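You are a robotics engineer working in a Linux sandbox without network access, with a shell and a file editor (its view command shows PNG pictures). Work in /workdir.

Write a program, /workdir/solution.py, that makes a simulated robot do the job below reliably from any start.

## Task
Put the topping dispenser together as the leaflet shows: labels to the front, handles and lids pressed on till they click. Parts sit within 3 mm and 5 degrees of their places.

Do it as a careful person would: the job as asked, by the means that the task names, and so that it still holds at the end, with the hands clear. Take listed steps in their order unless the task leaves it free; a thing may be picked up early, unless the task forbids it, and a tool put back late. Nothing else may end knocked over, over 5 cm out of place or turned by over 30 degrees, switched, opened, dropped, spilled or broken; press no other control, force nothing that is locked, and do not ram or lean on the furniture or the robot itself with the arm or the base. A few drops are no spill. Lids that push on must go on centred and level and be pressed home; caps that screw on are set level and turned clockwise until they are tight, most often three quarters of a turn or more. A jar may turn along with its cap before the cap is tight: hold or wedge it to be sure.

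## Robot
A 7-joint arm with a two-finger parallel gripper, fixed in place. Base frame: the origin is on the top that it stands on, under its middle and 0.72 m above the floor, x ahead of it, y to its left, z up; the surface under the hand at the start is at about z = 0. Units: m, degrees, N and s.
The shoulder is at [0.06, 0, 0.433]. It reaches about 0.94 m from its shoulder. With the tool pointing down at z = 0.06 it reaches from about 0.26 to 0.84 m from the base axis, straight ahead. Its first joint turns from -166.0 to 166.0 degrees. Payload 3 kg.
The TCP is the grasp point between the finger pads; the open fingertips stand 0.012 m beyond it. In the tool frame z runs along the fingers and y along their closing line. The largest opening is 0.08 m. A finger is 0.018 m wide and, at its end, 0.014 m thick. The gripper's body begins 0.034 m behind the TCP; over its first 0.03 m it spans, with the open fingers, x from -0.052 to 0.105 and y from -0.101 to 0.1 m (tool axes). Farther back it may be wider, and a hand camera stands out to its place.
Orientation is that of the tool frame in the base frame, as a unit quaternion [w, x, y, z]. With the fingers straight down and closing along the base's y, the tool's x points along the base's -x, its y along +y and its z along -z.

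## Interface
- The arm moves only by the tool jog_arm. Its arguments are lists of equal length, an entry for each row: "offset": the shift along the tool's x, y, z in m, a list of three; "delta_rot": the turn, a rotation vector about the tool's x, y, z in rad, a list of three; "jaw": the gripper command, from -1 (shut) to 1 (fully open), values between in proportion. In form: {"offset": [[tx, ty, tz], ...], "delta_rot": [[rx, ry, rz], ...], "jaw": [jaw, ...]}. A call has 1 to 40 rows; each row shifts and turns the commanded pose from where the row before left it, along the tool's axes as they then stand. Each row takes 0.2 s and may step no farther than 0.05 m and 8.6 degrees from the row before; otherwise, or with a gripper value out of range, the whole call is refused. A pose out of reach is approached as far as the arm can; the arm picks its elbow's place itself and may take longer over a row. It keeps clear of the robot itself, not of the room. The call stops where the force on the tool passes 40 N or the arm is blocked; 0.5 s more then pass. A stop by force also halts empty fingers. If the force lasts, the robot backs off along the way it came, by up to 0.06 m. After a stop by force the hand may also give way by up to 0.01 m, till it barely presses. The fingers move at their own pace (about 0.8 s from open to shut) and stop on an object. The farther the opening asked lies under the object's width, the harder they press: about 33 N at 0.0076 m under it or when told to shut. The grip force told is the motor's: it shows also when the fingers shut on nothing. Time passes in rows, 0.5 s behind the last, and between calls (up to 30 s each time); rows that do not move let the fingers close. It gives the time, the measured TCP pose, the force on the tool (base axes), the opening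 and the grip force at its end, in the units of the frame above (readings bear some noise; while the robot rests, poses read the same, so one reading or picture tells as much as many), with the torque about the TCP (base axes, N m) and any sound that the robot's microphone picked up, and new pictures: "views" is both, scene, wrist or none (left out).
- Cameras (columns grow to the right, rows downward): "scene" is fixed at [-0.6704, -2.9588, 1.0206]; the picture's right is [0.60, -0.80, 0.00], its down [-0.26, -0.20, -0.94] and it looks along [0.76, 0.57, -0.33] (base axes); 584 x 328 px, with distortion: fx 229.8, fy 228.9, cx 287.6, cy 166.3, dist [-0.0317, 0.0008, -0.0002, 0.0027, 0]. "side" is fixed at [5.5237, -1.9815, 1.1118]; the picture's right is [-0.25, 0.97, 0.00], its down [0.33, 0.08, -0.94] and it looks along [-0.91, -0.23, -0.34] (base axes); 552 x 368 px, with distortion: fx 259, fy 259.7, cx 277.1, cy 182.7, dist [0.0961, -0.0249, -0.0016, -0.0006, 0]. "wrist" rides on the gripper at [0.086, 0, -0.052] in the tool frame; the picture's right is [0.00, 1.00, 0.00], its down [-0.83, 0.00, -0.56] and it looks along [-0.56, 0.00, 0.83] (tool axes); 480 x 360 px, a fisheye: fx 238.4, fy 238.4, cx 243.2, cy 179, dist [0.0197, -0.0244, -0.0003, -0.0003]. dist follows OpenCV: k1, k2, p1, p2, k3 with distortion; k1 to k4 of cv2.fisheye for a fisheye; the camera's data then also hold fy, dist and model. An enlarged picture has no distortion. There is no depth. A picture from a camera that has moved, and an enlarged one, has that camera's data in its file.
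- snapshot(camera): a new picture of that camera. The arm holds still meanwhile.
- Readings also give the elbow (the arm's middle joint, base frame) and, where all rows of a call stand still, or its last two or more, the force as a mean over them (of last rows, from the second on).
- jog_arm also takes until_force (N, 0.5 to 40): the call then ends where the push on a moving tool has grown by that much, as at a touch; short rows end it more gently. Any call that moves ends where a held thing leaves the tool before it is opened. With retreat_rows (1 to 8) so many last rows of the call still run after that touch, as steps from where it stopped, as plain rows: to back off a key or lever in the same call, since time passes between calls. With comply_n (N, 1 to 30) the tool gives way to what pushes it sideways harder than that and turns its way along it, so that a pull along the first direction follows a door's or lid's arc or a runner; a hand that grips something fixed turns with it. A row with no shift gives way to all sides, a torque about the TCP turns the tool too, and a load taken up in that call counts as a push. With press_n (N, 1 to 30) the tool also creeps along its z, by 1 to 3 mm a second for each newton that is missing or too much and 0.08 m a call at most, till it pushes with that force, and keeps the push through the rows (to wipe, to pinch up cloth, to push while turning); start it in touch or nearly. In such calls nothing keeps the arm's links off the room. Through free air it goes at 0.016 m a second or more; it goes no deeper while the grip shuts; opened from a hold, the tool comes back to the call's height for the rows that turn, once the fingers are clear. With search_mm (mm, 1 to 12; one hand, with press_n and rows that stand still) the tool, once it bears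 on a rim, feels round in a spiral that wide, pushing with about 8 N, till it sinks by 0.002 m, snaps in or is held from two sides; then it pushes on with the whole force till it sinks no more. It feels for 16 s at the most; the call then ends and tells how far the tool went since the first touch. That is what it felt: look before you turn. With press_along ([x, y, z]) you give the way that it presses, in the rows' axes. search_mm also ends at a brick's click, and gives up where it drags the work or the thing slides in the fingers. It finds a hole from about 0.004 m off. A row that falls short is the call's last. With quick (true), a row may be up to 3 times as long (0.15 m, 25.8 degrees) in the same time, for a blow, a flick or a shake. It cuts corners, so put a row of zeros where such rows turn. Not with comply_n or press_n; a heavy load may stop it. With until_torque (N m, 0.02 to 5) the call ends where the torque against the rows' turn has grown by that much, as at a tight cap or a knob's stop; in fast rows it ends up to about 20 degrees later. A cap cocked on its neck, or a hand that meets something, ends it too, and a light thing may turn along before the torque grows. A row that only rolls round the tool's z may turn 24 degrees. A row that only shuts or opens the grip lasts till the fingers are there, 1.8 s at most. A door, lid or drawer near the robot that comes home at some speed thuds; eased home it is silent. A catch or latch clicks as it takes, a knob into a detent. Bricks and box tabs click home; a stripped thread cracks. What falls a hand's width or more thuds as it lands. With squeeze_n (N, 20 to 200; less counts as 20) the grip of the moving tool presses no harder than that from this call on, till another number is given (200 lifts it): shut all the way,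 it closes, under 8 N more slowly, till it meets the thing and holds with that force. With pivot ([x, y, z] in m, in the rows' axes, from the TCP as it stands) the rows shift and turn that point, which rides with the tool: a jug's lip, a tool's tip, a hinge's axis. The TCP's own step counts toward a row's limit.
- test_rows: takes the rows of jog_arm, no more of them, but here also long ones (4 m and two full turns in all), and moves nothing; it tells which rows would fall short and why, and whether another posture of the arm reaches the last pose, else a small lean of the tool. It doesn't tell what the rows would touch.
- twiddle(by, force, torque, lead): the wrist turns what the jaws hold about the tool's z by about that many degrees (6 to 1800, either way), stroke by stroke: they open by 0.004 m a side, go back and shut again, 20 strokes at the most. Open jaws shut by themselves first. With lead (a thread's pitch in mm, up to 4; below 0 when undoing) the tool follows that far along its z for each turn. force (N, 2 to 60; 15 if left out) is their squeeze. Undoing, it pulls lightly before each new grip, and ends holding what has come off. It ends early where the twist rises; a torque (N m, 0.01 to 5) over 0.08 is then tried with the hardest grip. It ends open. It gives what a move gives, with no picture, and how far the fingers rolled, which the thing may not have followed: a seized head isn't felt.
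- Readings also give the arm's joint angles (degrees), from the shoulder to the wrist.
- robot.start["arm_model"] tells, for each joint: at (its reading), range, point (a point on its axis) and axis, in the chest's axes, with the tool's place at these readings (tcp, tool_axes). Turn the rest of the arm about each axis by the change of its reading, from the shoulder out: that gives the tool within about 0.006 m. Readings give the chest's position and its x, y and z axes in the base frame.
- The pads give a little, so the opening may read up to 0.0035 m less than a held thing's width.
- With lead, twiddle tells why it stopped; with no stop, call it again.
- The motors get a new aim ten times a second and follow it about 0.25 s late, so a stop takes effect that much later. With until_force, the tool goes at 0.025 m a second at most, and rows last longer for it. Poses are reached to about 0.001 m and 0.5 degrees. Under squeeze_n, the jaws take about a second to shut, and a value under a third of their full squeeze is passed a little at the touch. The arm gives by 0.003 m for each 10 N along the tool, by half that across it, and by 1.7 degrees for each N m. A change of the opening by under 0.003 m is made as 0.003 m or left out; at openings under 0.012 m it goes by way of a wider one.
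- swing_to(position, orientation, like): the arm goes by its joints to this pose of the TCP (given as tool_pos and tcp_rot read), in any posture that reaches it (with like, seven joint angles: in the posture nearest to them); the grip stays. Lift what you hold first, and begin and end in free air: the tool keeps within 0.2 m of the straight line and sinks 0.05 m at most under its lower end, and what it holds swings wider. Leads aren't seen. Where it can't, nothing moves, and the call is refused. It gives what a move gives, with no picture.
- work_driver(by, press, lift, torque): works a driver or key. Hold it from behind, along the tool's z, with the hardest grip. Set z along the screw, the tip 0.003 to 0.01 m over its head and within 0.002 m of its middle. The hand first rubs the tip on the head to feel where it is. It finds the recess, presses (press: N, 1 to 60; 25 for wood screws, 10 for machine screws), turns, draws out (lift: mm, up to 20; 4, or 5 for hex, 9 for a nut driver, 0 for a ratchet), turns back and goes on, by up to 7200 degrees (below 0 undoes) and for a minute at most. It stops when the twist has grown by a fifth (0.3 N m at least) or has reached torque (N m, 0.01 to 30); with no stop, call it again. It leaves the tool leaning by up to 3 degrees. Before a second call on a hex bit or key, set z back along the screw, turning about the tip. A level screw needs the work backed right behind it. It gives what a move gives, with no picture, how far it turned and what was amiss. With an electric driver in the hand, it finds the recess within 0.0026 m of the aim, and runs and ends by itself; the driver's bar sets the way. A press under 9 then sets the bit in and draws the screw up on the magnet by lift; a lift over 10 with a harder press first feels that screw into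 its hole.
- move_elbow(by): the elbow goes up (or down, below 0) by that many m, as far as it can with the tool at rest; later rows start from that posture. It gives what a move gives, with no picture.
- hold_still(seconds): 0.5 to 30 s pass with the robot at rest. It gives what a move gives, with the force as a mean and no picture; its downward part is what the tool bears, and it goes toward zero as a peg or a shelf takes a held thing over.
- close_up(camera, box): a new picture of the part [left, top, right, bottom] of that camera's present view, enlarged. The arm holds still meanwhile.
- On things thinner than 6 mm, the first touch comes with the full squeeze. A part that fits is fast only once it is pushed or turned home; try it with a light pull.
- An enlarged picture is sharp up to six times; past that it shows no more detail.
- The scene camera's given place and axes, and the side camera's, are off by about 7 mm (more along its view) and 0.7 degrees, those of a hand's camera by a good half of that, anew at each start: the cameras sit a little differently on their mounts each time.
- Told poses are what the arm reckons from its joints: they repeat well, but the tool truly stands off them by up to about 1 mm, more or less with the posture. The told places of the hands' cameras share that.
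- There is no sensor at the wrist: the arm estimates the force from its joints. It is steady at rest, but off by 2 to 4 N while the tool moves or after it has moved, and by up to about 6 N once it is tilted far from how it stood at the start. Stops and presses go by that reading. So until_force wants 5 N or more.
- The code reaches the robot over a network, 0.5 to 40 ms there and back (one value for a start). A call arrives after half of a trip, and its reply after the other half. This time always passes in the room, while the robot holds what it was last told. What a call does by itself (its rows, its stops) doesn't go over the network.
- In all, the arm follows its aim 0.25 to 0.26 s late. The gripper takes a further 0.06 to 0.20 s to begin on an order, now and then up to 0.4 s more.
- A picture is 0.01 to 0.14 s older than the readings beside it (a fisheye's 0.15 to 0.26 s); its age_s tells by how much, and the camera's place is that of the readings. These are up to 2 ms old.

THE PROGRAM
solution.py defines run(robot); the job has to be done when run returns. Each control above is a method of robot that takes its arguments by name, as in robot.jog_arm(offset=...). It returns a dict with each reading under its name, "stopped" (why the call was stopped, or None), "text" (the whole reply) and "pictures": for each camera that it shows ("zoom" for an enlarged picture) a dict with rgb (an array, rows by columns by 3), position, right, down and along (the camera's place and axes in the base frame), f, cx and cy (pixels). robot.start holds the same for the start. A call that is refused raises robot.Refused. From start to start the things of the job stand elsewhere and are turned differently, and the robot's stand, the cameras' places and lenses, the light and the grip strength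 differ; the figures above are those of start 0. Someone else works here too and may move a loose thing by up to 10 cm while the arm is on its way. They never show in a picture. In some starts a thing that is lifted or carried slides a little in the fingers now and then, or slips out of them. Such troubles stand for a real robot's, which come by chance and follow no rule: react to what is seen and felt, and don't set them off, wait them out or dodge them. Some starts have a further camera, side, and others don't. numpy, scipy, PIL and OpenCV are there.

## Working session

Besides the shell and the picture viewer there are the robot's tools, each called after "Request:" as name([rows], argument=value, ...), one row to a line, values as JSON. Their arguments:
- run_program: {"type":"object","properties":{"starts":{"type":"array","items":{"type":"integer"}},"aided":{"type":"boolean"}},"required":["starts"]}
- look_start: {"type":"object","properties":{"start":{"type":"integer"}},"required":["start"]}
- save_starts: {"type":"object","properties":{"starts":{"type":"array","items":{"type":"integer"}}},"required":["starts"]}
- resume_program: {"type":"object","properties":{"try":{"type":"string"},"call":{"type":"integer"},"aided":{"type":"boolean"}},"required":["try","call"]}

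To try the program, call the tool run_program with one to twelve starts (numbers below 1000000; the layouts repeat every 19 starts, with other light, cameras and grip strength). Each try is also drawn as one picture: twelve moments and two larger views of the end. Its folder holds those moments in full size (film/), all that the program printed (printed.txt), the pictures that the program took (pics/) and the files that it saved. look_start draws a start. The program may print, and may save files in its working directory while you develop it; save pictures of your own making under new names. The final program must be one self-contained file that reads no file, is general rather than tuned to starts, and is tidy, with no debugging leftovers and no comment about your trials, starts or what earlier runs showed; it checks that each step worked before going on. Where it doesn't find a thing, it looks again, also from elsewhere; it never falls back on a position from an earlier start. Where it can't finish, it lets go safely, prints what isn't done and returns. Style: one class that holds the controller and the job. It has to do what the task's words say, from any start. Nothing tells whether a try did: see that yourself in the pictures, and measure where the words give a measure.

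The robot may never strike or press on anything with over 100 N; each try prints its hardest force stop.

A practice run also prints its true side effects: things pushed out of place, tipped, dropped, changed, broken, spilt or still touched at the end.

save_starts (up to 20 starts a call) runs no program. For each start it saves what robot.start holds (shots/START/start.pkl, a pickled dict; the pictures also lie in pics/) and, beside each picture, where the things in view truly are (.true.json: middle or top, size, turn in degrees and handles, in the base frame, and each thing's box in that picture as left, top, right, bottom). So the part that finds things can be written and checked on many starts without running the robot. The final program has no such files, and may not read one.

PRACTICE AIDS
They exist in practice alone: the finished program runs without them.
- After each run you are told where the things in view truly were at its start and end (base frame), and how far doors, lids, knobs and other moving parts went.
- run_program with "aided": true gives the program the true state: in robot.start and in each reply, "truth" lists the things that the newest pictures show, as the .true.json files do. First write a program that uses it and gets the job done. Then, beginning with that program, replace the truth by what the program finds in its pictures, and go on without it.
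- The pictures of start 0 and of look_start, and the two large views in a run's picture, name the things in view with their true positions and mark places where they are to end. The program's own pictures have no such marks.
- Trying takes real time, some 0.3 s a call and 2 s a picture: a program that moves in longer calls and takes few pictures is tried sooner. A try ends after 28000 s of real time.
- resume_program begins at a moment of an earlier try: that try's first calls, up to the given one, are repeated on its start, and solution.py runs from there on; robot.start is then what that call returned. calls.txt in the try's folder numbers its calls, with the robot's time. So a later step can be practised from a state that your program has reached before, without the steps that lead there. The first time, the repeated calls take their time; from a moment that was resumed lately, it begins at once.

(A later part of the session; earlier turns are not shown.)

```bash
cd /workdir && cat src/d_shapes* src/e_fit* src/f_find*
```

```text
    # ----------------------------------------------------------------- shapes

    @staticmethod
    def block(xs, ys, zs):
        return np.array(list(itertools.product(xs, ys, zs)), float)

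    @staticmethod
    def lathe(profile, axis=2, sides=24, at=(0, 0, 0)):
        """Corners of a round solid with the profile [(place along the axis, radius), ...]."""
        angles = np.arange(sides) * 2 * np.pi / sides
        rings = np.array([[radius * np.cos(angle), radius * np.sin(angle), place]
                          for place, radius in profile for angle in angles])
        return np.roll(rings, axis + 1, 1) + at

    @classmethod
    def tube(cls, outer, inner, zs):
        """The four walls of a square tube."""
        walls = [cls.block(xs, (-outer, outer), zs) for xs in ((-outer, -inner), (inner, outer))]
        return walls + [cls.block((-inner, inner), ys, zs) for ys in ((-outer, -inner), (inner, outer))]

    @staticmethod
    def make_shape(solids, spacing, inner=1.0):
        """Faces and edge samples of a union of convex solids whose corners are given in mm.

        inner is the trust in those edges that are seen against the shape itself.
        """
        hulls = [ConvexHull(corners * MM) for corners in solids]
        faces = [np.unique(hull.equations.round(7), axis=0) for hull in hulls]
        rows = []
        for hull in hulls:
            for facet, corner in np.argwhere(hull.neighbors > np.arange(hull.nsimplex)[:, None]):
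                normals = hull.equations[[facet, hull.neighbors[facet, corner]], :3]
                a, b = hull.points[np.delete(hull.simplices[facet], corner)]
                length = np.linalg.norm(b - a)
                count = max(1, round(length / (spacing * MM)))
                if normals[0] @ normals[1] < 0.9999:
                    rows += [[*(a + (b - a) * (index + 0.5) / count), *((b - a) / length),
                              *normals.ravel(), length / count] for index in range(count)]
        rows = np.array(rows)
        for shares in ((1, 1), (1, -0.6), (-0.6, 1)):
            probes = rows[:, :3] + 0.1 * MM * (shares[0] * rows[:, 6:9] + shares[1] * rows[:, 9:12])
            buried = [(probes @ face[:, :3].T + face[:, 3]).max(1) < -1e-6 for face in faces]
            rows = rows[~np.any(buried, 0)]
        corners = np.vstack(solids) * MM
        return SimpleNamespace(faces=faces, points=rows[:, :3], tangents=rows[:, 3:6],
                               normals=rows[:, 6:12].reshape(-1, 2, 3), lengths=rows[:, 12],
                               corners=corners[ConvexHull(corners).vertices], inner=inner,
                               middle=(corners.min(0) + corners.max(0)) / 2)

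    def make_shapes(self):
        """The things, turned as in the finished dispenser, whose front is toward -y."""
        block, lathe, tube = self.block, self.lathe, self.tube
        plate = (97.3, 104.5)
        stand = [block((-105, 105), (-63, 63), (0.8, 8)), block((-105, 105), (55, 63), (8, 97.3)),
                 block((-105, 105), (-37.5, -19.8), plate), block((-105, 105), (25.1, 63), plate)]
        stand += [block(xs, (-19.8, 25.1), plate) for xs in ((-105, -72.5), (-27.5, 27.5), (72.5, 105))]
        stand += [block((x - 30, x + 30), (-39.7, -37.5), (82.3, 104.5)) for x in (-50, 50)]
        stand += [lathe([(8, 36), (9, 36)], sides=48, at=(x, -5, 0)) for x in (-50, 50)]
        chute = tube(28, 25, (29, 49)) + [block(xs, (-28, 28), (49, 83.8)) for xs in ((-28, -25), (25, 28))]
        chute += [np.array([[sx * x, sy * y, z] for y in (25, 28) for x, z in
                            ((25, 49), (4.4, 49), (4.4, 80.8), (7.2, 83.8), (25, 83.8))])
                  for sx in (-1, 1) for sy in (-1, 1)]
        chute += [np.vstack([block((-22, 22), (-22, 22), (18, 28)), block((-16, 16), (-16, 16), [0])]),
                  block((-28, 28), (-28, 28), (28, 29))]
        vane = block((0, 20), (-15.6, 29.5), (-0.8, 0.8))
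        wheel = [self.apply(self.turn("y", angle), vane) for angle in range(0, 360, 60)]
        wheel += [lathe(profile, 1, 16) for profile in (
            [(-39, 3), (-38, 4), (38, 4), (39, 3)], [(-26.1, 6.5), (-23.2, 6.5)], [(-15.6, 7), (29.5, 7)])]
        hopper = tube(28, 25, (11, 95)) + [block((-24.8, 24.8), (-24.8, 24.8), (0, 10)),
                                           block((-28, 28), (-28, 28), (10, 11))]
        lid = [block((-27.75, 27.75), (-27.75, 27.75), (6.4, 10.1)), block((-24.1, 24.1), (-24.1, 24.1), (0, 6.4)),
               lathe([(10.1, 9.2), (23.9, 9.2), (25.3, 7.2)])]
        handle, core = (self.make_shape([lathe([(-9.9, 14), (-8, 16.1), (end, 16.1)], 1, 32)], 4) for end in (9.9, 7.7))
        bore = self.make_shape([lathe([(y - 0.1, radius), (y, radius)], 1, 16) for y, radius in ((9.9, 5.9), (8, 4.15))], 4)
        for key in ("points", "tangents", "normals", "lengths"):
            setattr(handle, key, np.concatenate([getattr(handle, key), getattr(bore, key)]))
        handle.faces = core.faces
        leaflet = [np.vstack([block((-210, 210), (-96, -94), [0]), block((-210, 210), (56, 58), [265])])]
        return {"leaflet": self.make_shape(leaflet, 10),
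                "stand": self.make_shape(stand, 6), "chute": self.make_shape(chute, 3),
                "wheel": self.make_shape(wheel, 3), "hopper": self.make_shape(hopper, 3),
                "lid": self.make_shape(lid, 3, 0.25), "handle": handle}

    def blocked(self, shape, pose, points, eye):
        """Which of the points the shape hides from the eye."""
        back = np.linalg.inv(pose)
        points, eye = self.apply(back, points), self.apply(back, eye)
        hidden = np.zeros(len(points), bool)
        for face in shape.faces:
            near = points @ face[:, :3].T + face[:, 3] + 0.05 * MM
            far = face[:, :3] @ eye + face[:, 3] + 0.05 * MM
            share = near / np.where(near == far, 1e-12, near - far)
            enter = np.where(near > 0, np.where(far > 0, 2, share), 0).max(1)
            hidden |= enter < np.where(far > 0, share, 1).min(1, where=near <= 0, initial=1)
        return hidden

    @staticmethod
    def hand_boxes(opening):
        """The hand as boxes (x, y and z limits in mm, tool frame); the first six are its fingers."""
        gap = opening / MM / 2
        fingers = [((-half, half), sorted((side * gap, side * (gap + thick))), zs) for side in (-1, 1)
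                   for half, thick, zs in ((9.5, 15, (-9, 12)), (10.5, 22, (-20, -9)), (11, 27, (-34, -20)))]
        return np.array(fingers + [
            ((-22, 22), (-101, 101), (-60, -34)), ((-32, 32), (-101, 101), (-110, -55)),
            ((-52, -28), (-25, 25), (-85, -40)), ((-48, 48), (-48, 48), (-260, -110)),
            ((30, 90), (-15, 15), (-110, -60)), ((68, 105), (-22, 22), (-75, -34))], float)

    def hand(self, view):
        """The fingers and the hand's body as a screen in the view."""
        if not hasattr(view, "hand"):
            solids = [self.block(*box) for box in self.hand_boxes(view.opening)[:8]]
            view.hand = [(self.make_shape(solids, 100), view.tool)]
        return view.hand

    # ------------------------------------------------------------ model fitting

    def eye(self, view):
        return (view.told @ self.mount)[:3, 3]

    @staticmethod
    def in_frame(view, pixels, border=3):
        inside = ((pixels > border) & (pixels < np.array(view.rgb.shape[1::-1]) - border - 1)).all(-1)
        return inside if view.dist is None else inside & (np.linalg.norm(pixels - view.centre, axis=-1) < 1.1 * view.f)

    @staticmethod
    def sample(image, pixels):
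        flat = np.asarray(pixels, np.float32).reshape(len(pixels), -1, 2)
        values = cv2.remap(image, flat, None, cv2.INTER_LINEAR, borderMode=cv2.BORDER_REPLICATE)
        return values.reshape(pixels.shape[:-1] + image.shape[2:])

    @staticmethod
    def tones(view):
        """The picture, smoothed and with its dark tones lifted."""
        if not hasattr(view, "tones"):
            view.tones = cv2.GaussianBlur((view.rgb.astype(np.float32) / 255 + 0.02) ** 0.7, (0, 0), 0.8)
        return view.tones

    def hidden(self, view, points, screens):
        """Which of the points lie outside the picture or behind one of the (shape, pose) screens."""
        hidden = ~self.in_frame(view, self.project(view, points))
        for shape, pose in screens:
            hidden[~hidden] = self.blocked(shape, pose, points[~hidden], self.eye(view))
        return hidden

    def edges(self, view, shape, pose, screens=()):
        """The edge samples in view: their indices, their normals in the picture and their weights."""
        eye = self.apply(np.linalg.inv(pose), self.eye(view))
        rays = eye - shape.points
        rays /= np.linalg.norm(rays, axis=1, keepdims=True)
        facing = np.einsum("nkj,nj->nk", shape.normals, rays)
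        outline = (facing > 0).sum(1) == 1
        crease = (facing > 0.1).all(1) & (np.prod(shape.normals, 1).sum(1) < 0.85)
        index = np.flatnonzero(outline | crease)
        index = index[~self.hidden(view, self.apply(pose, shape.points[index]), [(shape, pose), *screens])]
        ends = [self.project(view, self.apply(pose, shape.points[index] + way * shape.tangents[index]))
                for way in (-MM / 2, MM / 2)]
        along = ends[1] - ends[0]
        scale = np.linalg.norm(along, axis=1) + 1e-9
        weights = shape.lengths[index] / MM * scale * np.where(outline[index], 1, 0.5)
        if shape.inner < 1:
            beside = shape.points[index] + 0.4 * MM * shape.normals[index].sum(1)
            weights[self.blocked(shape, np.eye(4), 3 * beside - 2 * eye, eye)] *= shape.inner
        return index, along[:, ::-1] * [1, -1] / scale[:, None], weights

    def find_edges(self, view, pixels, normals, reach):
        """For each pixel, how far along its normal the picture has an edge, and how clear that is."""
        steps = np.arange(-np.ceil(1.5 * reach) - 2, np.ceil(1.5 * reach) + 3)
        line = pixels[:, None] + steps[:, None] * normals[:, None]
        side = (normals[:, ::-1] * [1, -1])[:, None]
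        profile = sum(self.sample(self.tones(view), line + way * side) for way in (-2, 0, 2)) / 3
        slope = np.linalg.norm(profile[:, 2:] - profile[:, :-2], axis=2)
        before, middle, after = slope[:, :-2], slope[:, 1:-1], slope[:, 2:]
        places = steps[2:-2] + 0.5 * (before - after) / np.minimum(before - 2 * middle + after, -1e-9)
        clarity = np.where((middle >= before) & (middle > after), middle ** 2 / (middle ** 2 + 0.04 ** 2), 0)
        best = np.argmax(clarity * middle ** 0.25 * np.exp(-0.5 * np.minimum((places / reach) ** 2, 50)), 1)
        rows = np.arange(len(pixels))
        return np.where(clarity[rows, best] > 0, places[rows, best], 0), clarity[rows, best]

    def fit(self, shape, pose, views, spread, screens=(), reach=(8, 5, 3, 2, 1.5, 1.5), axes=None,
            mount_spread=None, start=None):
        """Fits the pose to the edges in the views; returns it and the share of its edges that agree.

        spread tells how far it may shift (mm) and turn (degrees) about its middle in the given axes.
        With mount_spread, the camera's place on the hand is fitted too.
        """
        frame = self.shift(*self.apply(pose, shape.middle))
        frame[:3, :3] = np.eye(3) if axes is None else axes[:3, :3]
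        local, mount = np.linalg.solve(frame, pose), self.mount
        units = np.tile(np.repeat([MM, np.radians(1)], 3), 2)
        spread = np.r_[spread, np.zeros(6) if mount_spread is None else mount_spread] * units
        free = np.flatnonzero(spread)

        def place(state):
            self.mount = mount @ self.screw(state[6:])
            return frame @ self.screw(state[:6]) @ local

        def pixels(state, view, index):
            return self.project(view, self.apply(place(state), shape.points[index]))

        state, agree, total = np.zeros(12), 0.0, 0.0
        if start is not None:
            state[free] = self.between(frame, start @ np.linalg.inv(local))[free]
        for width in reach:
            slopes, misses, weights, agree, total = [], [], [], 0.0, 0.0
            for view in views:
                index, normals, weight = self.edges(view, shape, place(state), [*screens, *self.hand(view)])
                if len(index) == 0:
                    continue
                base = pixels(state, view, index)
                miss, clarity = self.find_edges(view, base, normals, width)
                slopes.append(np.stack([((pixels(state + 1e-5 * np.eye(12)[k], view, index) - base) * normals).sum(1)
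                                        for k in free], 1) / 1e-5)
                misses.append(miss)
                pixel = np.linalg.norm(frame[:3, 3] - self.eye(view)) / view.f / MM
                weights.append(weight * clarity * (0.1 if mount_spread is None else min(1, 300 * pixel ** 2 / weight.sum())))
                agree += weight @ (clarity / (1 + (miss / 1.4) ** 4))
                total += weight.sum()
            if not slopes:
                break
            slope, miss, weight = np.vstack(slopes), np.concatenate(misses), np.concatenate(weights)
            step = np.zeros(len(free))
            for _ in range(4):
                robust = weight / (1 + ((miss - slope @ step) / (0.4 * width)) ** 2) ** 2 / (0.4 * width) ** 2
                step = np.linalg.solve(slope.T * robust @ slope + np.diag(spread[free] ** -2.0),
                                       slope.T * robust @ miss - state[free] / spread[free] ** 2)
            state[free] += step
        return place(state), agree / max(total, 1e-9)

    # ---------------------------------------------------------------- finding

    @staticmethod
    def grain(image, blur):
        """Edge strength, from 0 to 1, times the cosine and sine of twice the edge's direction."""
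        dx, dy = (cv2.Sobel(image, cv2.CV_32F, *order) / 4 for order in ((1, 0), (0, 1)))
        field = np.dstack([(dx * dx - dy * dy).sum(2), 2 * (dx * dy).sum(2)])
        field /= np.linalg.norm(field, axis=2, keepdims=True) + 0.12 ** 2
        return cv2.GaussianBlur(field, (0, 0), blur) * max(1.0, 0.7 * blur)

    @staticmethod
    def doubled(normals):
        return np.c_[normals[:, 0] ** 2 - normals[:, 1] ** 2, 2 * normals[:, 0] * normals[:, 1]]

    def scan(self, shape, poses, views, span, step, screens=(), ways=np.eye(3)[:2]):
        """Slides each pose over a grid along two ways; the best of each, best first, with its score."""
        ticks = np.arange(-round(span / step), round(span / step) + 1) * step
        grid = np.array(list(itertools.product(ticks, ticks)))
        middle = self.apply(poses[0], shape.middle)
        fields = [self.grain(self.tones(view), max(0.6, 0.5 * step * view.f / np.linalg.norm(middle - self.eye(view))))
                  for view in views]
        found = []
        for pose in poses:
            score, total = np.zeros(len(grid)), 1e-9
            for view, field in zip(views, fields):
                index, normals, weights = self.edges(view, shape, pose, [*screens, *self.hand(view)])
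                if len(index) < 5:
                    continue
                marks = np.cumsum(weights)
                few = np.searchsorted(marks, (np.arange(60) + 0.5) / 60 * marks[-1])
                points = self.apply(pose, shape.points[index[few]])
                pixels = self.project(view, points)
                slopes = np.stack([self.project(view, points + way * MM) - pixels for way in ways], 1) / MM
                values = self.sample(field, pixels[:, None] + grid @ slopes)
                score += np.einsum("ngk,nk->g", values, self.doubled(normals[few])) * marks[-1] / 60
                total += marks[-1]
            found.append((score.max() / total, self.shift(*grid[score.argmax()] @ ways) @ pose))
        return sorted(found, key=lambda entry: -entry[0])

    def match(self, shape, poses, views, span, step, screens=(), spread=(5, 5, 0, 0, 0, 8), axes=None,
              ways=np.eye(3)[:2], tries=3, shakes=0):
        """The best fit from a scan round the poses, and the share of its edges that agree."""
        middle = self.apply(poses[0], shape.middle)
        first = max(2, *(step * view.f / np.linalg.norm(middle - self.eye(view)) for view in views))
        reach = np.maximum(first * np.array([1, 0.7, 0.5, 0.3, 0.2, 0]), 1.5)
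        fits = [self.fit(shape, pose, views, spread, screens, reach, axes)
                for _, pose in self.scan(shape, poses, views, span, step, screens, ways)[:tries]]
        return self.shake(shape, *max(fits, key=lambda entry: entry[1]), views, spread, screens, axes, shakes)

    def shake(self, shape, pose, score, views, spread, screens=(), axes=None, count=12):
        """Fits anew from poses close by, since an edge is easily taken for its neighbour."""
        frame = self.shift(*self.apply(pose, shape.middle))
        frame[:3, :3] = np.eye(3) if axes is None else axes[:3, :3]
        sizes = np.minimum(spread, [3.2, 3.2, 3.2, 1.5, 1.5, 1.5]) * np.repeat([MM, np.radians(1)], 3)
        for index in range(count):
            shares = 2 * ((index + 1) * np.sqrt([2, 3, 5, 7, 11, 13]) % 1) - 1
            start = frame @ self.screw(sizes * shares) @ np.linalg.solve(frame, pose)
            other, agree = self.fit(shape, pose, views, spread, screens, (3, 2, 1.5, 1.5), axes, start=start)
            if agree > score:
                pose, score = other, agree
        return pose, score

    def level(self, height):
        """A grid of points over the table within reach, at a height."""
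        xs, ys = np.arange(-0.3, 1.0, self.CELL), np.arange(-1.0, 1.0, self.CELL)
        return np.dstack([*np.meshgrid(xs, ys), np.full((len(ys), len(xs)), height)])

    def seen(self, view, cells, screens):
        coarse = cells[::3, ::3]
        seen = ~self.hidden(view, coarse.reshape(-1, 3), [*screens, *self.hand(view)])
        seen = cv2.erode(seen.reshape(coarse.shape[:2]).astype(np.float32), np.ones((3, 3)))
        return cv2.resize(seen, cells.shape[1::-1], interpolation=cv2.INTER_NEAREST)

    def peaks(self, score, apart, count):
        """Rows and columns of the highest local maxima within the arm's reach."""
        reach = np.linalg.norm(self.level(0)[..., :2] - self.shoulder[:2], axis=2)
        highest = ndimage.maximum_filter(score, int(2 * apart / self.CELL) + 1)
        tops = np.argwhere((score == highest) & (score > 0) & (reach > 0.13) & (reach < 0.84))
        return [tuple(top) for top in tops[np.argsort(-score[tuple(tops.T)])[:count]]]

    def sweep(self, shape, heights, views, count):
        """Likely poses of a large upright thing, by its level edges at the given heights."""
        layers = []
        for height in heights:
            cells = self.level(height)
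            seen = [self.seen(view, cells, [])[..., None] for view in views]
            field = sum(share * self.grain(self.sample(self.tones(view), self.project(view, cells)), 1.0)
                        for view, share in zip(views, seen)) / (sum(seen) + 0.5)
            level = np.flatnonzero((np.abs(shape.points[:, 2] - height) < MM / 10))
            layers.append((np.pad(field, ((70, 70), (70, 70), (0, 0))), level[::len(level) // 50 + 1]))
        rows, columns = cells.shape[:2]
        best, best_yaw = np.zeros((2, rows, columns), np.float32)
        for yaw in np.arange(0, 360, 2.5):
            turn, score = self.turn("z", yaw), np.zeros((rows, columns), np.float32)
            for field, index in layers:
                offsets = np.rint(self.apply(turn, shape.points[index]) / self.CELL).astype(int) + 70
                ways = -self.doubled(self.apply(turn, shape.tangents[index])).astype(np.float32)
                for (x, y, _), way in zip(offsets, ways):
                    score += cv2.transform(field[y:y + rows, x:x + columns], way[None])
            best_yaw[score > best] = yaw
            best = np.maximum(best, score)
        return [self.shift(*cells[top][:2]) @ self.turn("z", best_yaw[top]) for top in self.peaks(best, 0.02, count)]

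    @staticmethod
    def likeness(view, colour):
        """For each pixel, how much it looks like the colour; for black and white, on a log scale."""
        rgb = view.rgb.astype(np.float32) / 255
        if colour in ("black", "white"):
            return np.log(rgb.max(2) + 0.08) * -1 if colour == "black" else np.log(rgb.min(2) + 0.25) * 2
        hue, saturation, value = cv2.split(cv2.cvtColor(rgb, cv2.COLOR_RGB2HSV))
        middle, width, least = {"red": (0, 11, 0.5), "orange": (23, 12, 0.5), "green": (120, 35, 0.25)}[colour]
        return ((np.abs((hue - middle + 180) % 360 - 180) < width) & (saturation > least) & (value > 0.12)).astype(np.float32)

    def spots(self, colour, height, radius, views, screens, count):
        """Places where a patch of the colour stands out from what is round it."""
        cells = self.level(height)
        ticks = np.arange(-16, 17) * self.CELL
        away = np.hypot(*np.meshgrid(ticks, ticks))
        inner, ring = (mask / np.float32(mask.sum()) for mask in
                       (away < 0.85 * radius, (away > 1.3 * radius) & (away < 1.3 * radius + 0.016)))
        votes, count_seen = 0, 0.3
        for view in views:
            seen = self.seen(view, cells, screens)
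            patch = self.sample(self.likeness(view, colour), self.project(view, cells))
            votes = votes + seen * np.clip(cv2.filter2D(patch, -1, inner - ring), 0, 0.8)
            count_seen = count_seen + seen
        score = cv2.GaussianBlur(votes / count_seen, (0, 0), 1)
        return [(cells[top], score[top]) for top in self.peaks(score - 0.08, 0.025, count)]

    def tint(self, view, shape, pose, colour):
        """From 0 to 1, how well the picture's colour inside the shape's outline suits the colour."""
        outline = cv2.convexHull(np.rint(self.project(view, self.apply(pose, shape.corners))).astype(np.int32))
        mask = cv2.fillConvexPoly(np.zeros(view.rgb.shape[:2], np.uint8), outline, 1)
        if mask.sum() < 10:
            return 0.0
        ring = cv2.dilate(mask, np.ones((int(0.5 * mask.sum() ** 0.5) + 3,) * 2)) > mask
        likeness = self.likeness(view, colour)
        if colour in ("black", "white"):
            contrast = np.median(likeness[mask > 0]) - np.median(likeness[ring])
            inside = np.median(view.rgb[mask > 0], 0) + 40
            return float(np.clip(contrast / 0.3, 0, 1) * (inside.max() < 1.45 * inside.min()))
        return float(min(1, likeness[mask > 0].mean() / 0.5))
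```

```bash
cd /workdir && cat src/g_plan* src/h_look*
```

```text
    # -------------------------------------------------------------- clearance

    def boxes(self, kind, poses):
        """Centres, axes (as rows) and half sizes of the boxes round a thing, for each of the poses."""
        rows = np.array(self.BOUNDS[kind], float)
        limits = rows[:, :6].reshape(-1, 3, 2) * MM
        frames = np.array([self.turn("x", row[6]) @ self.shift(*box.mean(1)) for row, box in zip(rows, limits)])
        return self.placed_boxes(np.asarray(poses)[:, None] @ frames, np.diff(limits)[..., 0] / 2)

    def hand_at(self, poses, opening, first=0):
        limits = self.hand_boxes(opening)[first:] * MM
        frames = np.array([self.shift(*box.mean(1)) for box in limits])
        return self.placed_boxes(np.asarray(poses)[:, None] @ frames, np.diff(limits)[..., 0] / 2)

    def laden(self, poses, opening):
        """The boxes round the hand and round what it holds."""
        hand = self.hand_at(poses, opening)
        if not self.held:
            return hand
        return [np.concatenate(pair, 1) for pair in zip(hand, self.boxes(self.held.kind, poses @ self.grip))]

    @staticmethod
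    def placed_boxes(frames, halves):
        centres = frames[..., :3, 3]
        return centres, frames[..., :3, :3].swapaxes(-1, -2), np.broadcast_to(halves, centres.shape)

    @staticmethod
    def lowest(boxes):
        centres, axes, halves = boxes
        return (centres[..., 2] - (np.abs(axes[..., 2]) * halves).sum(-1)).min(1)

    def separation(self, boxes, thing):
        """For each row of boxes, at least how far it is from the thing."""
        centres, axes, halves = boxes
        others, other_axes, other_halves = (part[0] for part in self.boxes(thing.kind, [thing.pose]))
        offsets = others - centres[:, :, None]
        gaps = (np.linalg.norm(offsets, axis=3) - np.linalg.norm(halves, axis=2)[..., None]
                - np.linalg.norm(other_halves, axis=1))
        row, box, other = np.nonzero(gaps < 0.08)
        own, their = axes[row, box], other_axes[other]
        tests = np.concatenate([own, their, np.cross(own[:, :, None], their[:, None]).reshape(-1, 9, 3)], 1)
        sizes = np.linalg.norm(tests, axis=2)
        spans = (np.abs(tests @ offsets[row, box, other, :, None])
                 - np.abs(tests @ own.swapaxes(1, 2)) @ halves[row, box, :, None]
                 - np.abs(tests @ their.swapaxes(1, 2)) @ other_halves[other, :, None])[..., 0]
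        gaps[row, box, other] = np.where(sizes > 0.01, spans / np.maximum(sizes, 0.01), -1).max(1, initial=-1)
        return gaps.min((1, 2))

    def others(self, *skip):
        return [thing for thing in self.things if not any(thing is one for one in (self.held, *skip))]

    def gaps(self, angles, opening, things):
        """For each row of joint angles, how far the hand, its load and the forearm stay from each thing."""
        poses, points, axes = self.forward(angles)
        wrist, across = points[:, 5], axes[:, 5]
        forearm = points[:, 3] - wrist
        forearm -= across * (forearm * across).sum(1, keepdims=True)
        forearm /= np.linalg.norm(forearm, axis=1, keepdims=True)
        frame = np.stack([across, forearm, np.cross(across, forearm)], 1)
        arm = (np.stack([wrist, wrist + 0.2 * forearm], 1), np.stack([frame, frame], 1),
               np.broadcast_to([[0.1, 0.05, 0.05], [0.08, 0.15, 0.06]], (len(wrist), 2, 3)))
        hand = self.laden(poses, opening)
        both = [np.concatenate(pair, 1) for pair in zip(hand, arm)]
        return np.array([self.separation(hand if thing.kind == "robot" else both, thing) for thing in things]).T

    def clearance(self, poses, opening, things):
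        """The gaps to the things at each tool pose, and the room left in the joints."""
        angles, room = self.postures(poses)
        return self.gaps(angles, opening, things), room

    # ----------------------------------------------------------------- travel

    def route(self, goal):
        """The lowest way to the goal over everything, or None: tool poses for the way up and joint
        angles for the way across."""
        a, b = self.to_polar(self.tool), self.to_polar(goal)
        opening, things = max(self.reading["grip_width"], 0.04 * (self.jaw + 1)), self.others()
        for extra, radii in itertools.product(np.arange(0, 0.4, 0.04), ((0, 1), (0.34, 0.62))):
            vias = [self.from_polar([np.clip(end[0], *radii), end[1], max(a[2], b[2]) + extra, *end[3:]])
                    for end in (a, b)]
            up, down = self.arc(self.tool, vias[0]), self.arc(vias[1], goal)
            angles, room = self.postures([self.tool, *up, vias[1], *down])
            count = len(up) + 1
            if (room[count - 1:count + 1] < np.minimum(15, room[[0, -1]] - 1)).any() or room[count:].min() <= 0:
                continue
            stops = self.postures(self.arc(*vias, 0.45))[0]
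            across = np.vstack([np.linspace(*ends, 8) for ends in zip([angles[count - 1], *stops], stops)])
            angles = np.vstack([angles[:count], across, angles[count:]])
            gaps, low = self.gaps(angles, opening, things), self.lowest(self.laden(self.forward(angles)[0], 0.08))
            need = np.full(gaps.shape, 0.025)
            for leg, end, via in ((slice(count), 0, a), (slice(count + len(across), None), -1, b)):
                plumb = radii[0] < via[0] < radii[1]
                need[leg] = np.minimum(MM if plumb else 0.015, gaps[end] - 2 * MM)
            if (gaps > need).all() and low[count:count + len(across)].min() > 0.115:
                return up, stops
        return None

    def swing(self, angles):
        """Goes by the joints, which keeps the elbow from wandering off to a side."""
        pose = self.forward(angles[None])[0][0]
        x, y, z, w = Rotation.from_matrix(pose[:3, :3]).as_quat().tolist()
        try:
            self.note(self.robot.swing_to(position=pose[:3, 3].tolist(), orientation=[w, x, y, z],
                                          like=np.degrees(angles).tolist()))
        except self.robot.Refused as error:
            self.log("REFUSED", error)  #D
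            self.jog(self.arc(self.tool, pose), rest=2)
        if np.abs(np.degrees(angles) - self.reading["joint angles"]).max() > 12: self.log("swing off", np.degrees(angles).round(), self.reading["joint angles"])  #D
        if self.reading["stopped"]:
            raise RuntimeError("the arm was stopped")

    def travel(self, goal, within=2 * MM):
        """Goes to the goal through free air. False if there is no way."""
        route = self.route(goal)
        if route is None:
            self.log("NO ROUTE", self.to_polar(self.tool), self.to_polar(goal))  #D
            return False
        up, stops = route
        if self.gap(self.tool, up[-1])[0] > 3 * MM:
            self.move(up)
        astray = np.abs(np.degrees(self.postures([self.tool])[0][0]) - self.reading["joint angles"]).max()
        if astray > 25:
            self.log("astray", astray, self.reading["joint angles"])  #D
            higher = self.shift(z=max(0, min(0.08, 0.42 - self.tool[2, 3]))) @ self.tool
            self.move(self.line(self.tool, higher))
            self.swing(self.postures([higher])[0][0])
        for angles in stops:
            self.swing(angles)
        self.move(self.arc(self.tool, goal), rest=3)
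        return self.settle(goal, within)

    def go(self, goal):
        if not self.travel(goal):
            raise RuntimeError("the arm can't get there")

    def headroom(self, poses, goal):
        """The lowest heights, first rising and then falling, at which the held part passes through the poses."""
        things, heights = self.others()[1:], np.arange(0.02, 0.45, 0.015)
        grid = np.repeat(poses[:, None], len(heights), 1)
        grid[..., 2, 3] = heights
        boxes = self.laden(np.array([self.tool, goal, *grid.reshape(-1, 4, 4)]), self.width)
        gaps = np.array([self.separation(boxes, thing) for thing in things] + [self.lowest(boxes)]).T
        rows = np.arange(len(poses))[:, None]
        margins = np.minimum(gaps[0] + 4 * MM * rows, gaps[1] + 4 * MM * rows[::-1]).clip(8 * MM, 0.02)
        tight = (gaps[2:].reshape(len(poses), len(heights), -1) < margins[:, None]).any(2)
        need = ndimage.maximum_filter1d(np.where(tight, heights + 0.015, heights[0]).max(1), 3)
        need[[0, -1]] = np.maximum(need[[0, -1]], (self.tool[2, 3], goal[2, 3]))
        return np.minimum(np.maximum.accumulate(need), np.maximum.accumulate(need[::-1])[::-1])

    def low_way(self, goal):
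        """Tool poses that keep the held part as low over the table as can be on its way to the goal, or None."""
        a, b = self.to_polar(self.tool), self.to_polar(goal)
        shares = np.linspace(0, 1, len(self.arc(self.tool, goal)) + 2)[:, None]
        swell, ways = np.sin(np.pi * shares), []
        for bend in ((0, 0), (-0.06, 0), (-0.12, 0), (0.06, 0), (0, -10), (0, 10)):
            polar = a + shares * (b - a)
            least = np.minimum(polar[:, 0] + 0.1 * swell[:, 0], 0.33)
            polar[:, :2] += swell * bend
            polar[:, 0] = np.maximum(polar[:, 0], least)
            poses = np.array([self.from_polar(row) for row in polar])
            poses[:, 2, 3] = self.headroom(poses, goal)
            outside = (poses[:, :2, 3] @ self.table[:, :2].T + self.table[:, 2] + 0.04).max(1).clip(0)
            steps = np.linalg.norm(np.diff(poses[:, :2, 3], axis=0), axis=1) + 0.02
            ways.append((steps @ (poses[:, 2, 3] + 3 * outside)[1:], poses))
        for _, poses in sorted(ways, key=lambda entry: entry[0]):
            gaps, room = self.clearance(poses, self.width, self.others()[1:])
            if gaps.min() > 5 * MM and room.min() > 0:
                return [row for ends in zip([self.tool, *poses], [*poses, goal]) for row in self.line(*ends, 0.03)]
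        return None

    def carry(self, goal):
        """Brings the held part to the goal."""
        way = self.low_way(goal)
        self.log("carry", None if way is None else np.array([pose[2, 3] for pose in way]) * 100 // 1)  #D
        if way is not None:
            self.move(way, rest=3)
            self.note(self.robot.move_elbow(by=0.3))
            if np.abs(np.degrees(self.postures([goal])[0][0]) - self.reading["joint angles"]).max() > 40: self.log("drifted", self.reading["joint angles"], np.degrees(self.postures([goal])[0][0]).round())  #D
        if way is None or self.gap(self.tool, goal)[0] > 0.02 or not self.settle(goal, 2 * MM):
            self.log("HIGH CARRY")  #D
            self.go(goal)

    def screens(self, *skip):
        """The shapes and poses of what may hide other things."""
        held = [(self.shapes[self.held.kind], self.tool @ self.grip)] if self.held else []
        return [(self.shapes[thing.kind], thing.pose) for thing in self.others(*skip)[1:]] + (
            [] if any(self.held is one for one in skip) else held)

    def aim(self, target, yaw, tilt, distance):
        """The tool pose from which the camera looks at the target."""
        camera = self.tool_pose((0, 0, 0), yaw, tilt) @ self.LENS
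        return self.tool_pose(target - camera[:3, 3] - distance * camera[:3, 2], yaw, tilt)

    def face(self, target, distance, yaw=None, tilt=12, skip=(), normal=None):
        """Brings the camera to where it sees the target: looking about toward yaw if that is given,
        and from the front if it is a surface with a normal. False if it can't."""
        now = self.to_polar(self.tool)
        options = np.array(list(itertools.product(range(0, 360, 20), (-10, 0, 12, 25, 40), (1, 1.3, 1.7))))
        poses = [self.aim(target, option[0], option[1], option[2] * distance) for option in options]
        gaps, room = self.clearance(poses, 0.08, self.others())
        twists = np.array([self.to_polar(pose)[3] for pose in poses])
        turns = np.abs(twists - now[3]) / 6 if yaw is None else np.abs((options[:, 0] - yaw + 180) % 360 - 180)
        costs = turns + np.abs(options[:, 1] - tilt) + 40 * options[:, 2] + 3 * np.maximum(0, 25 - room)
        usable = (gaps.min(1) > 0.035) & (room > 14) & (self.lowest(self.hand_at(poses, 0.08)) > 0.125)
        near = target + 0.02 * np.vstack([np.eye(3), -np.eye(3)[:2]])
        if normal is not None:
            usable &= (np.array(poses) @ self.LENS)[:, :3, 2] @ normal < -0.24
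            near -= np.outer((near - target) @ normal, normal)
            near = np.vstack([near, target - (0, 0, 0.014)])
        for index in np.flatnonzero(usable)[np.argsort(costs[usable])][:60]:
            eye = (poses[index] @ self.LENS)[:3, 3]
            if not any(self.blocked(*screen, near, eye).any() for screen in self.screens(*skip)):
                if self.travel(poses[index], 5 * MM):
                    return True
        return False

    # ---------------------------------------------------------------- looking

    def overview(self):
        """Wide pictures of the whole table from high above, from other places each time."""
        radius, offset = next(self.rounds)
        bearings = np.array([-65, -25, 15, 55, 95]) + offset
        views = []
        for bearing in bearings[::1 if self.to_polar(self.tool)[1] < 15 else -1]:
            camera = self.from_polar([radius, bearing, 0.56, 0, 0, 0]) @ self.turn("y", 22)
            if self.travel(camera @ self.shift(*-self.LENS[:3, 3]), 0.01):
                views.append(self.snapshot())
        return views

    def showing(self, views, point, screens=()):
        return [view for view in views if not self.hidden(view, point[None], [*screens, *self.hand(view)])[0]]

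    def middle(self, thing):
        return self.apply(thing.pose, self.shapes[thing.kind].middle)

    def outline(self, thing, margin):
        """Points round a thing, for an enlarged picture of it."""
        corners = self.apply(thing.pose, self.shapes[thing.kind].corners)
        return np.vstack([corners + margin * way for way in (*np.eye(3)[:2], *-np.eye(3)[:2])])

    def search_large(self, kind, views, heights, turns, span, count):
        """Fits of the stand or a leaflet at the places that are most like it, the best first."""
        shape, fits = self.shapes[kind], []
        for pose in self.sweep(shape, heights, views, count):
            seen = self.showing(views, self.apply(pose, shape.middle))
            if seen:
                fits.append(self.match(shape, [pose @ self.turn("z", turn) for turn in turns], seen, span, 0.004, tries=2))
        self.log(kind, [(pose[:2, 3], agree) for pose, agree in fits])  #D
        return sorted(fits, key=lambda entry: -entry[1])

    def survey(self):
        """Finds whatever isn't known: the stand, the leaflets that stand about, and the loose parts."""
        if not self.stand_known:
            views = self.find_stand()
            self.find_leaflets(views, 0.7)
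            self.find_parts(views, upright=True)
        if any(self.missing(kind, colour) for kind, spec in self.PARTS.items() for colour in spec.colours):
            self.log("missing")  #D
            self.find_parts(self.overview(), upright=False)
        if self.table is None:
            self.table = ConvexHull([thing.pose[:2, 3] for thing in self.things if thing.kind != "leaflet"]).equations

    def find_stand(self):
        """Looks for the stand from high above and makes sure of it from close by. Returns the wide pictures."""
        views = [self.snapshot()]
        for _ in self.ROUNDS:
            views += self.overview()
            for pose, agree in self.search_large("stand", views, [0.1045], (0, 180), 0.028, 3)[:2]:
                if agree > 0.3:
                    self.move_dispenser(self.stand, pose)
                    self.find_leaflets(views, 0.35)
                    self.stand_known = self.calibrate(views)
                if self.stand_known:
                    return views
        raise RuntimeError("the stand isn't to be seen")

    def move_dispenser(self, member, pose):
        """Moves the model of the stand and all that is fitted to it, so that the member has the pose."""
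        moved = pose @ np.linalg.inv(member.pose)
        for thing in self.things:
            if thing is self.stand or thing.slot is not None:
                thing.pose = moved @ thing.pose

    def find_leaflets(self, views, least):
        """Takes the best fit of a leaflet, and all others that are good enough, as obstacles."""
        self.things = [thing for thing in self.things if thing.kind != "leaflet"]
        for pose, agree in self.search_large("leaflet", views, [0, 0.265], (-2, 0, 2), 0.06, 4):
            leaflet = self.thing("leaflet", None, pose)
            if agree > (least if self.things[-1].kind == "leaflet" else 0.35) and not self.overlaps(leaflet, 0.03):
                self.things.append(leaflet)
                self.log("leaflet", agree, self.truth(leaflet))  #D

    def calibrate(self, wide):
        """Fits the stand, and the camera's place on the hand, to pictures from all sides. False if it isn't there."""
        stand, shape, before, views = self.stand, self.shapes["stand"], self.mount, []
        top = self.apply(stand.pose, np.array([0, 0, 0.1]))
        bearing = self.to_polar(stand.pose @ self.DOWN)[1]
        for twist in (-80, 0, 80, 170):
            if self.face(top, 0.28, bearing + twist, skip=[stand, *self.assembled()]):
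                views.append(self.close_up(self.outline(stand, 0.02)))
        spread, mount = (10, 10, 0, 0, 0, 5), (8, 8, 8, 1, 1, 1)
        pose, agree = self.fit(shape, stand.pose, views, spread, self.screens(stand),
                               (20, 14, 10, 8, 5, 3, 2, 1.5, 1.5, 1.5), mount_spread=mount)
        self.log("calibrate", len(views), agree, self.between(np.eye(4), self.mount) * 1000)  #D
        if agree < 0.6:
            self.mount = before
            return False
        pose, agree = self.fit(shape, pose, views + wide, spread, self.screens(stand),
                               (3, 3, 2, 2, 1.5, 1.5, 1.5), mount_spread=mount)
        self.move_dispenser(stand, pose)
        self.log("calibrate", agree, self.between(np.eye(4), self.mount) * 1000, self.truth(stand))  #D
        self.read_strips(views + wide)
        return True

    def read_strips(self, views):
        """Reads from the coloured strips on the stand which hopper goes on which side."""
        votes = 0.0
        for view, (x, sign) in itertools.product(views, ((-50, 1), (50, -1))):
            strip = self.apply(self.stand.pose, self.block(x + np.arange(-25, 26, 5), [-40], (87, 93, 99)) * MM)
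            first, second = (self.likeness(view, colour) for colour in self.colours)
            seen = ~self.hidden(view, strip, self.screens())
            votes += sign * (seen * self.sample(first - second, self.project(view, strip[None]))).sum()
        self.log("strips", votes)  #D
        if votes < 0:
            self.colours = self.colours[::-1]

    def lying(self, kind, upright):
        """The ways in which a part may lie on the table."""
        rests = np.array(self.PARTS[kind].rests, float)
        if upright:
            rests = rests[1:2] if kind == "handle" else rests[:1]
        return [self.upright(up) for up in rests]

    def match_part(self, kind, place, rests, views, screens, span, fine):
        """The best fit of a part that lies in one of the rests near the place."""
        shape, fits = self.shapes[kind], []
        for rest in rests:
            on_end = abs(rest[2, 1 if kind == "handle" else 2]) > 0.9 and kind != "wheel"
            period = 180 if not on_end else 1 if kind == "handle" else 90
            spread = (5, 5, 0.3 * fine, 0, 0, 8 * (period > 1))
            poses = [self.lay(kind, self.turn("z", yaw) @ rest, place) for yaw in range(0, period, 6 if fine else 15)]
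            pose, agree = self.match(shape, poses, views, span, 0.002 if fine else 0.003, screens, spread, tries=2 + fine)
            fits.append((agree, pose, spread))
            if period == 180 or kind == "chute":
                bulk = self.shift(*self.boxes(kind, [pose])[0][0, 0])
                other = bulk @ self.turn("z", period) @ np.linalg.solve(bulk, pose)
                fits.append((*self.match(shape, [other], views, 0.008, 0.002, screens, spread)[::-1], spread))
        fits = sorted(fits, key=lambda entry: -entry[0])[:1 + fine]
        return max((self.shake(shape, pose, agree, views, spread, screens, count=8 * fine) for agree, pose, spread in fits),
                   key=lambda entry: entry[1])

    def overlaps(self, part, depth=8 * MM):
        boxes = self.boxes(part.kind, [part.pose])
        return min(self.separation(boxes, thing)[0] for thing in self.others(part)
                   if (part.kind, thing.kind) != ("leaflet", "robot")) < -depth

    def missing(self, kind, colour):
        return self.PARTS[kind].colours.count(colour) - sum((thing.kind, thing.colour) == (kind, colour) for thing in self.things)

    def find_parts(self, views, upright):
        """Looks in the wide pictures for the parts that aren't known, and makes sure of each from close by."""
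        for kind in ("hopper", "wheel", "chute", "lid", "handle"):
            height, radius = np.array(self.PARTS[kind].patch) * MM
            rests = self.lying(kind, upright)
            for colour in sorted(set(self.PARTS[kind].colours)):
                if not self.missing(kind, colour):
                    continue
                screens, guesses = self.screens(), []
                for place, _ in self.spots(colour, height, radius, views, screens, 25 if colour == "white" else 10):
                    seen = self.showing(views, place, screens)
                    if seen and not self.overlaps(self.thing("handle", None, self.shift(*place))):
                        pose, agree = self.match_part(kind, place[:2], rests, seen, screens, 0.015, False)
                        tint = np.mean([self.tint(view, self.shapes[kind], pose, colour) for view in seen])
                        guesses.append((agree * tint, self.thing(kind, colour, pose)))
                for score, part in sorted(guesses, key=lambda entry: -entry[0])[:5]:
                    if score > 0.15 and self.missing(kind, colour) and not self.overlaps(part):
                        self.things.append(part)
                        if not self.study(part, rests):
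                            self.forget(part)
                        self.log("found", kind, colour, score, self.truth(part))  #D

    def forget(self, part):
        self.things = [thing for thing in self.things if thing is not part]

    def study(self, part, rests):
        """Measures a loose part from close by. False if it isn't there."""
        if not self.face(self.middle(part), 0.25, skip=[part]):
            return False
        view = self.close_up(self.outline(part, 0.025))
        pose, agree = self.match_part(part.kind, self.middle(part)[:2], rests, [view], self.screens(part), 0.02, True)
        tint = self.tint(view, self.shapes[part.kind], pose, part.colour)
        self.log("study", part.kind, agree, tint); self.show("study", view, [(part.kind, pose)])  #D
        if agree < 0.45 or tint < 0.4:
            return False
        part.pose = pose
        self.read_sides(part, view)
        return not self.overlaps(part)

    def read_sides(self, part, view):
        """Looks for the label's print on those sides of a hopper that the view shows."""
        band = self.block(np.linspace(-18, 18, 61), [-28.2], np.arange(48, 75, 1.5)) * MM
        for angle in list(part.fronts):
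            side = part.pose @ self.turn("z", angle)
            points = self.apply(side, band)
            ray = self.eye(view) - points.mean(0)
            facing = -side[:3, 1] @ ray / np.linalg.norm(ray)
            hidden = self.hidden(view, points, [*self.screens(part), *self.hand(view)])
            if len(part.fronts) > 1 and facing > 0.1 and not hidden.any():
                tones = self.sample(self.tones(view), self.project(view, points).reshape(61, -1, 2)).mean(2)
                self.log("side", angle, facing, np.median(np.abs(tones[3:] - tones[:-3]), 0).max())  #D
                if np.median(np.abs(tones[3:] - tones[:-3]), 0).max() > 0.06:
                    part.fronts = [angle]
                elif facing > 0.2:
                    part.fronts.remove(angle)
        if len(part.fronts) == 1:
            part.pose, part.fronts = part.pose @ self.turn("z", part.fronts[0]), [0]

    def find_label(self, hopper):
        """Looks at the hopper's sides in turn. False if too many of them can't be seen where it stands."""
        for angle in list(hopper.fronts):
            label = hopper.pose @ self.turn("z", angle) @ self.shift(0, -0.028, 0.06)
            if len(hopper.fronts) > 1 and angle in hopper.fronts:
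                if self.face(label[:3, 3], 0.22, tilt=-5, skip=[hopper], normal=-label[:3, 1]):
                    self.read_sides(hopper, self.look_again(hopper))
        self.log("label", hopper.fronts, self.truth(hopper))  #D
        return len(hopper.fronts) == 1

    def refit(self, thing, pose, view, span, spread, turns=(0,), axes=None, ways=(0, 1), shakes=6):
        """Fits a thing that should be close to the pose; turns are about the axis that is across the ways."""
        axes = np.eye(4) if axes is None else axes
        frame = self.shift(*self.apply(pose, self.shapes[thing.kind].middle))
        frame[:3, :3] = axes[:3, :3]
        poses = [frame @ self.turn("xyz"[3 - sum(ways)], turn) @ np.linalg.solve(frame, pose) for turn in turns]
        return self.match(self.shapes[thing.kind], poses, [view], span, max(span / 10, 0.5 * MM), self.screens(thing),
                          spread, axes, axes[:3, list(ways)].T, 2, shakes)

    def measure_grip(self, view):
        """Measures how the held part sits in the fingers. False if the picture doesn't tell."""
        part, shape, expected = self.held, self.shapes[self.held.kind], self.tool @ self.grip
        screens = self.screens(part)
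        free, seen = (self.edges(view, shape, expected, [*some, *self.hand(view)])[2].sum() for some in ([], screens))
        if seen < 0.6 * free:
            self.log("grip hidden", seen / free)  #D
            return False
        axis = self.PARTS[part.kind].twins[0]
        along, across = expected[:3, "xyz".index(axis)], self.tool[:3, 1]
        pivot = self.tool.copy()
        pivot[:3, :3] = Rotation.from_matrix(np.column_stack([np.cross(across, along), across, along])).as_matrix()
        spins = {"lid": range(-12, 13, 3), "wheel": range(-30, 30, 10)}.get(part.kind, (0,))
        spread = (3, 1, 3, 0.2, 4, {"lid": 4, "wheel": 8, "handle": 0}.get(part.kind, 0.2))
        poses = [pivot @ self.turn("y", pitch) @ np.linalg.solve(pivot, expected) @ self.turn(axis, spin)
                 for pitch in range(-12, 13, 3) for spin in spins]
        pose, agree = self.fit(shape, expected, [view], spread, screens, (4, 3, 2, 1.5, 1.5), pivot)
        slid, better = self.match(shape, poses, [view], 0.008, 0.7 * MM, screens, spread, pivot, view.told[:3, :2].T, 5, 6)
        self.log("grip", part.kind, agree, self.delta(expected, pose, self.tool), better, self.delta(expected, slid, self.tool), self.truth(part, pose))  #D
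        if better > agree + 0.04:
            pose, agree = slid, better
        if agree > 0.4:
            self.grip = np.linalg.solve(self.tool, pose)
        self.last_agree = agree  #D
        return agree > 0.4

    def measure_mate(self, mate, view, turning):
        """Measures where the dispenser stands by one of its parts; with turning, also how it is turned."""
        pose = self.shift(z=-self.stand.pose[2, 3]) @ mate.pose
        pose, agree = self.refit(mate, pose, view, 0.005, (3, 3, 1, 0, 0, 2 * turning))
        self.log("mate", mate.kind, agree, self.delta(mate.pose, pose, self.stand.pose), self.truth(mate, pose))  #D
        if agree < 0.4:
            self.stand_known = False
            raise RuntimeError("the dispenser isn't where it stood")
        self.move_dispenser(mate, pose)

    def sits(self, part):
        """Whether the part is seen in its place, from where the hand is or else from a better view."""
        turns = range(0, 60, 10) if part.kind == "wheel" else (0,)
        for again in (False, True):
            if again and not self.face(self.middle(part), 0.25, skip=[part, self.mate(part.kind, part.slot)]):
                break
            view = self.close_up(self.outline(part, 0.015))
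            pose, agree = self.refit(part, part.pose, view, 0.004, (2, 2, 2, 1, len(turns), 2), turns, part.pose, (0, 2), 4)
            self.log("seated", part.kind, agree, self.delta(part.pose, pose, self.stand.pose), self.truth(part, rel=True)); self.show("seated", view, [(part.kind, pose)])  #D
            if agree > 0.35:
                return True
        return False

    def look_again(self, part):
        """Measures a loose part from where the hand is, and returns the view."""
        view = self.close_up(self.outline(part, 0.015))
        turning = part.kind != "handle" or self.ready(part)
        pose, agree = self.refit(part, part.pose, view, 0.012, (5, 5, 0.5, 0, 0, 8 * turning),
                                 range(-12, 13, 4) if turning else (0,))
        self.log("look", part.kind, agree, self.delta(part.pose, pose), self.truth(part, pose)); self.show("take", view, [(part.kind, pose)])  #D
        if agree < 0.4:
            self.forget(part)
            raise RuntimeError("it isn't where it lay")
        part.pose = self.lay(part.kind, pose, self.apply(pose, self.shapes[part.kind].middle)[:2])
        return view
```

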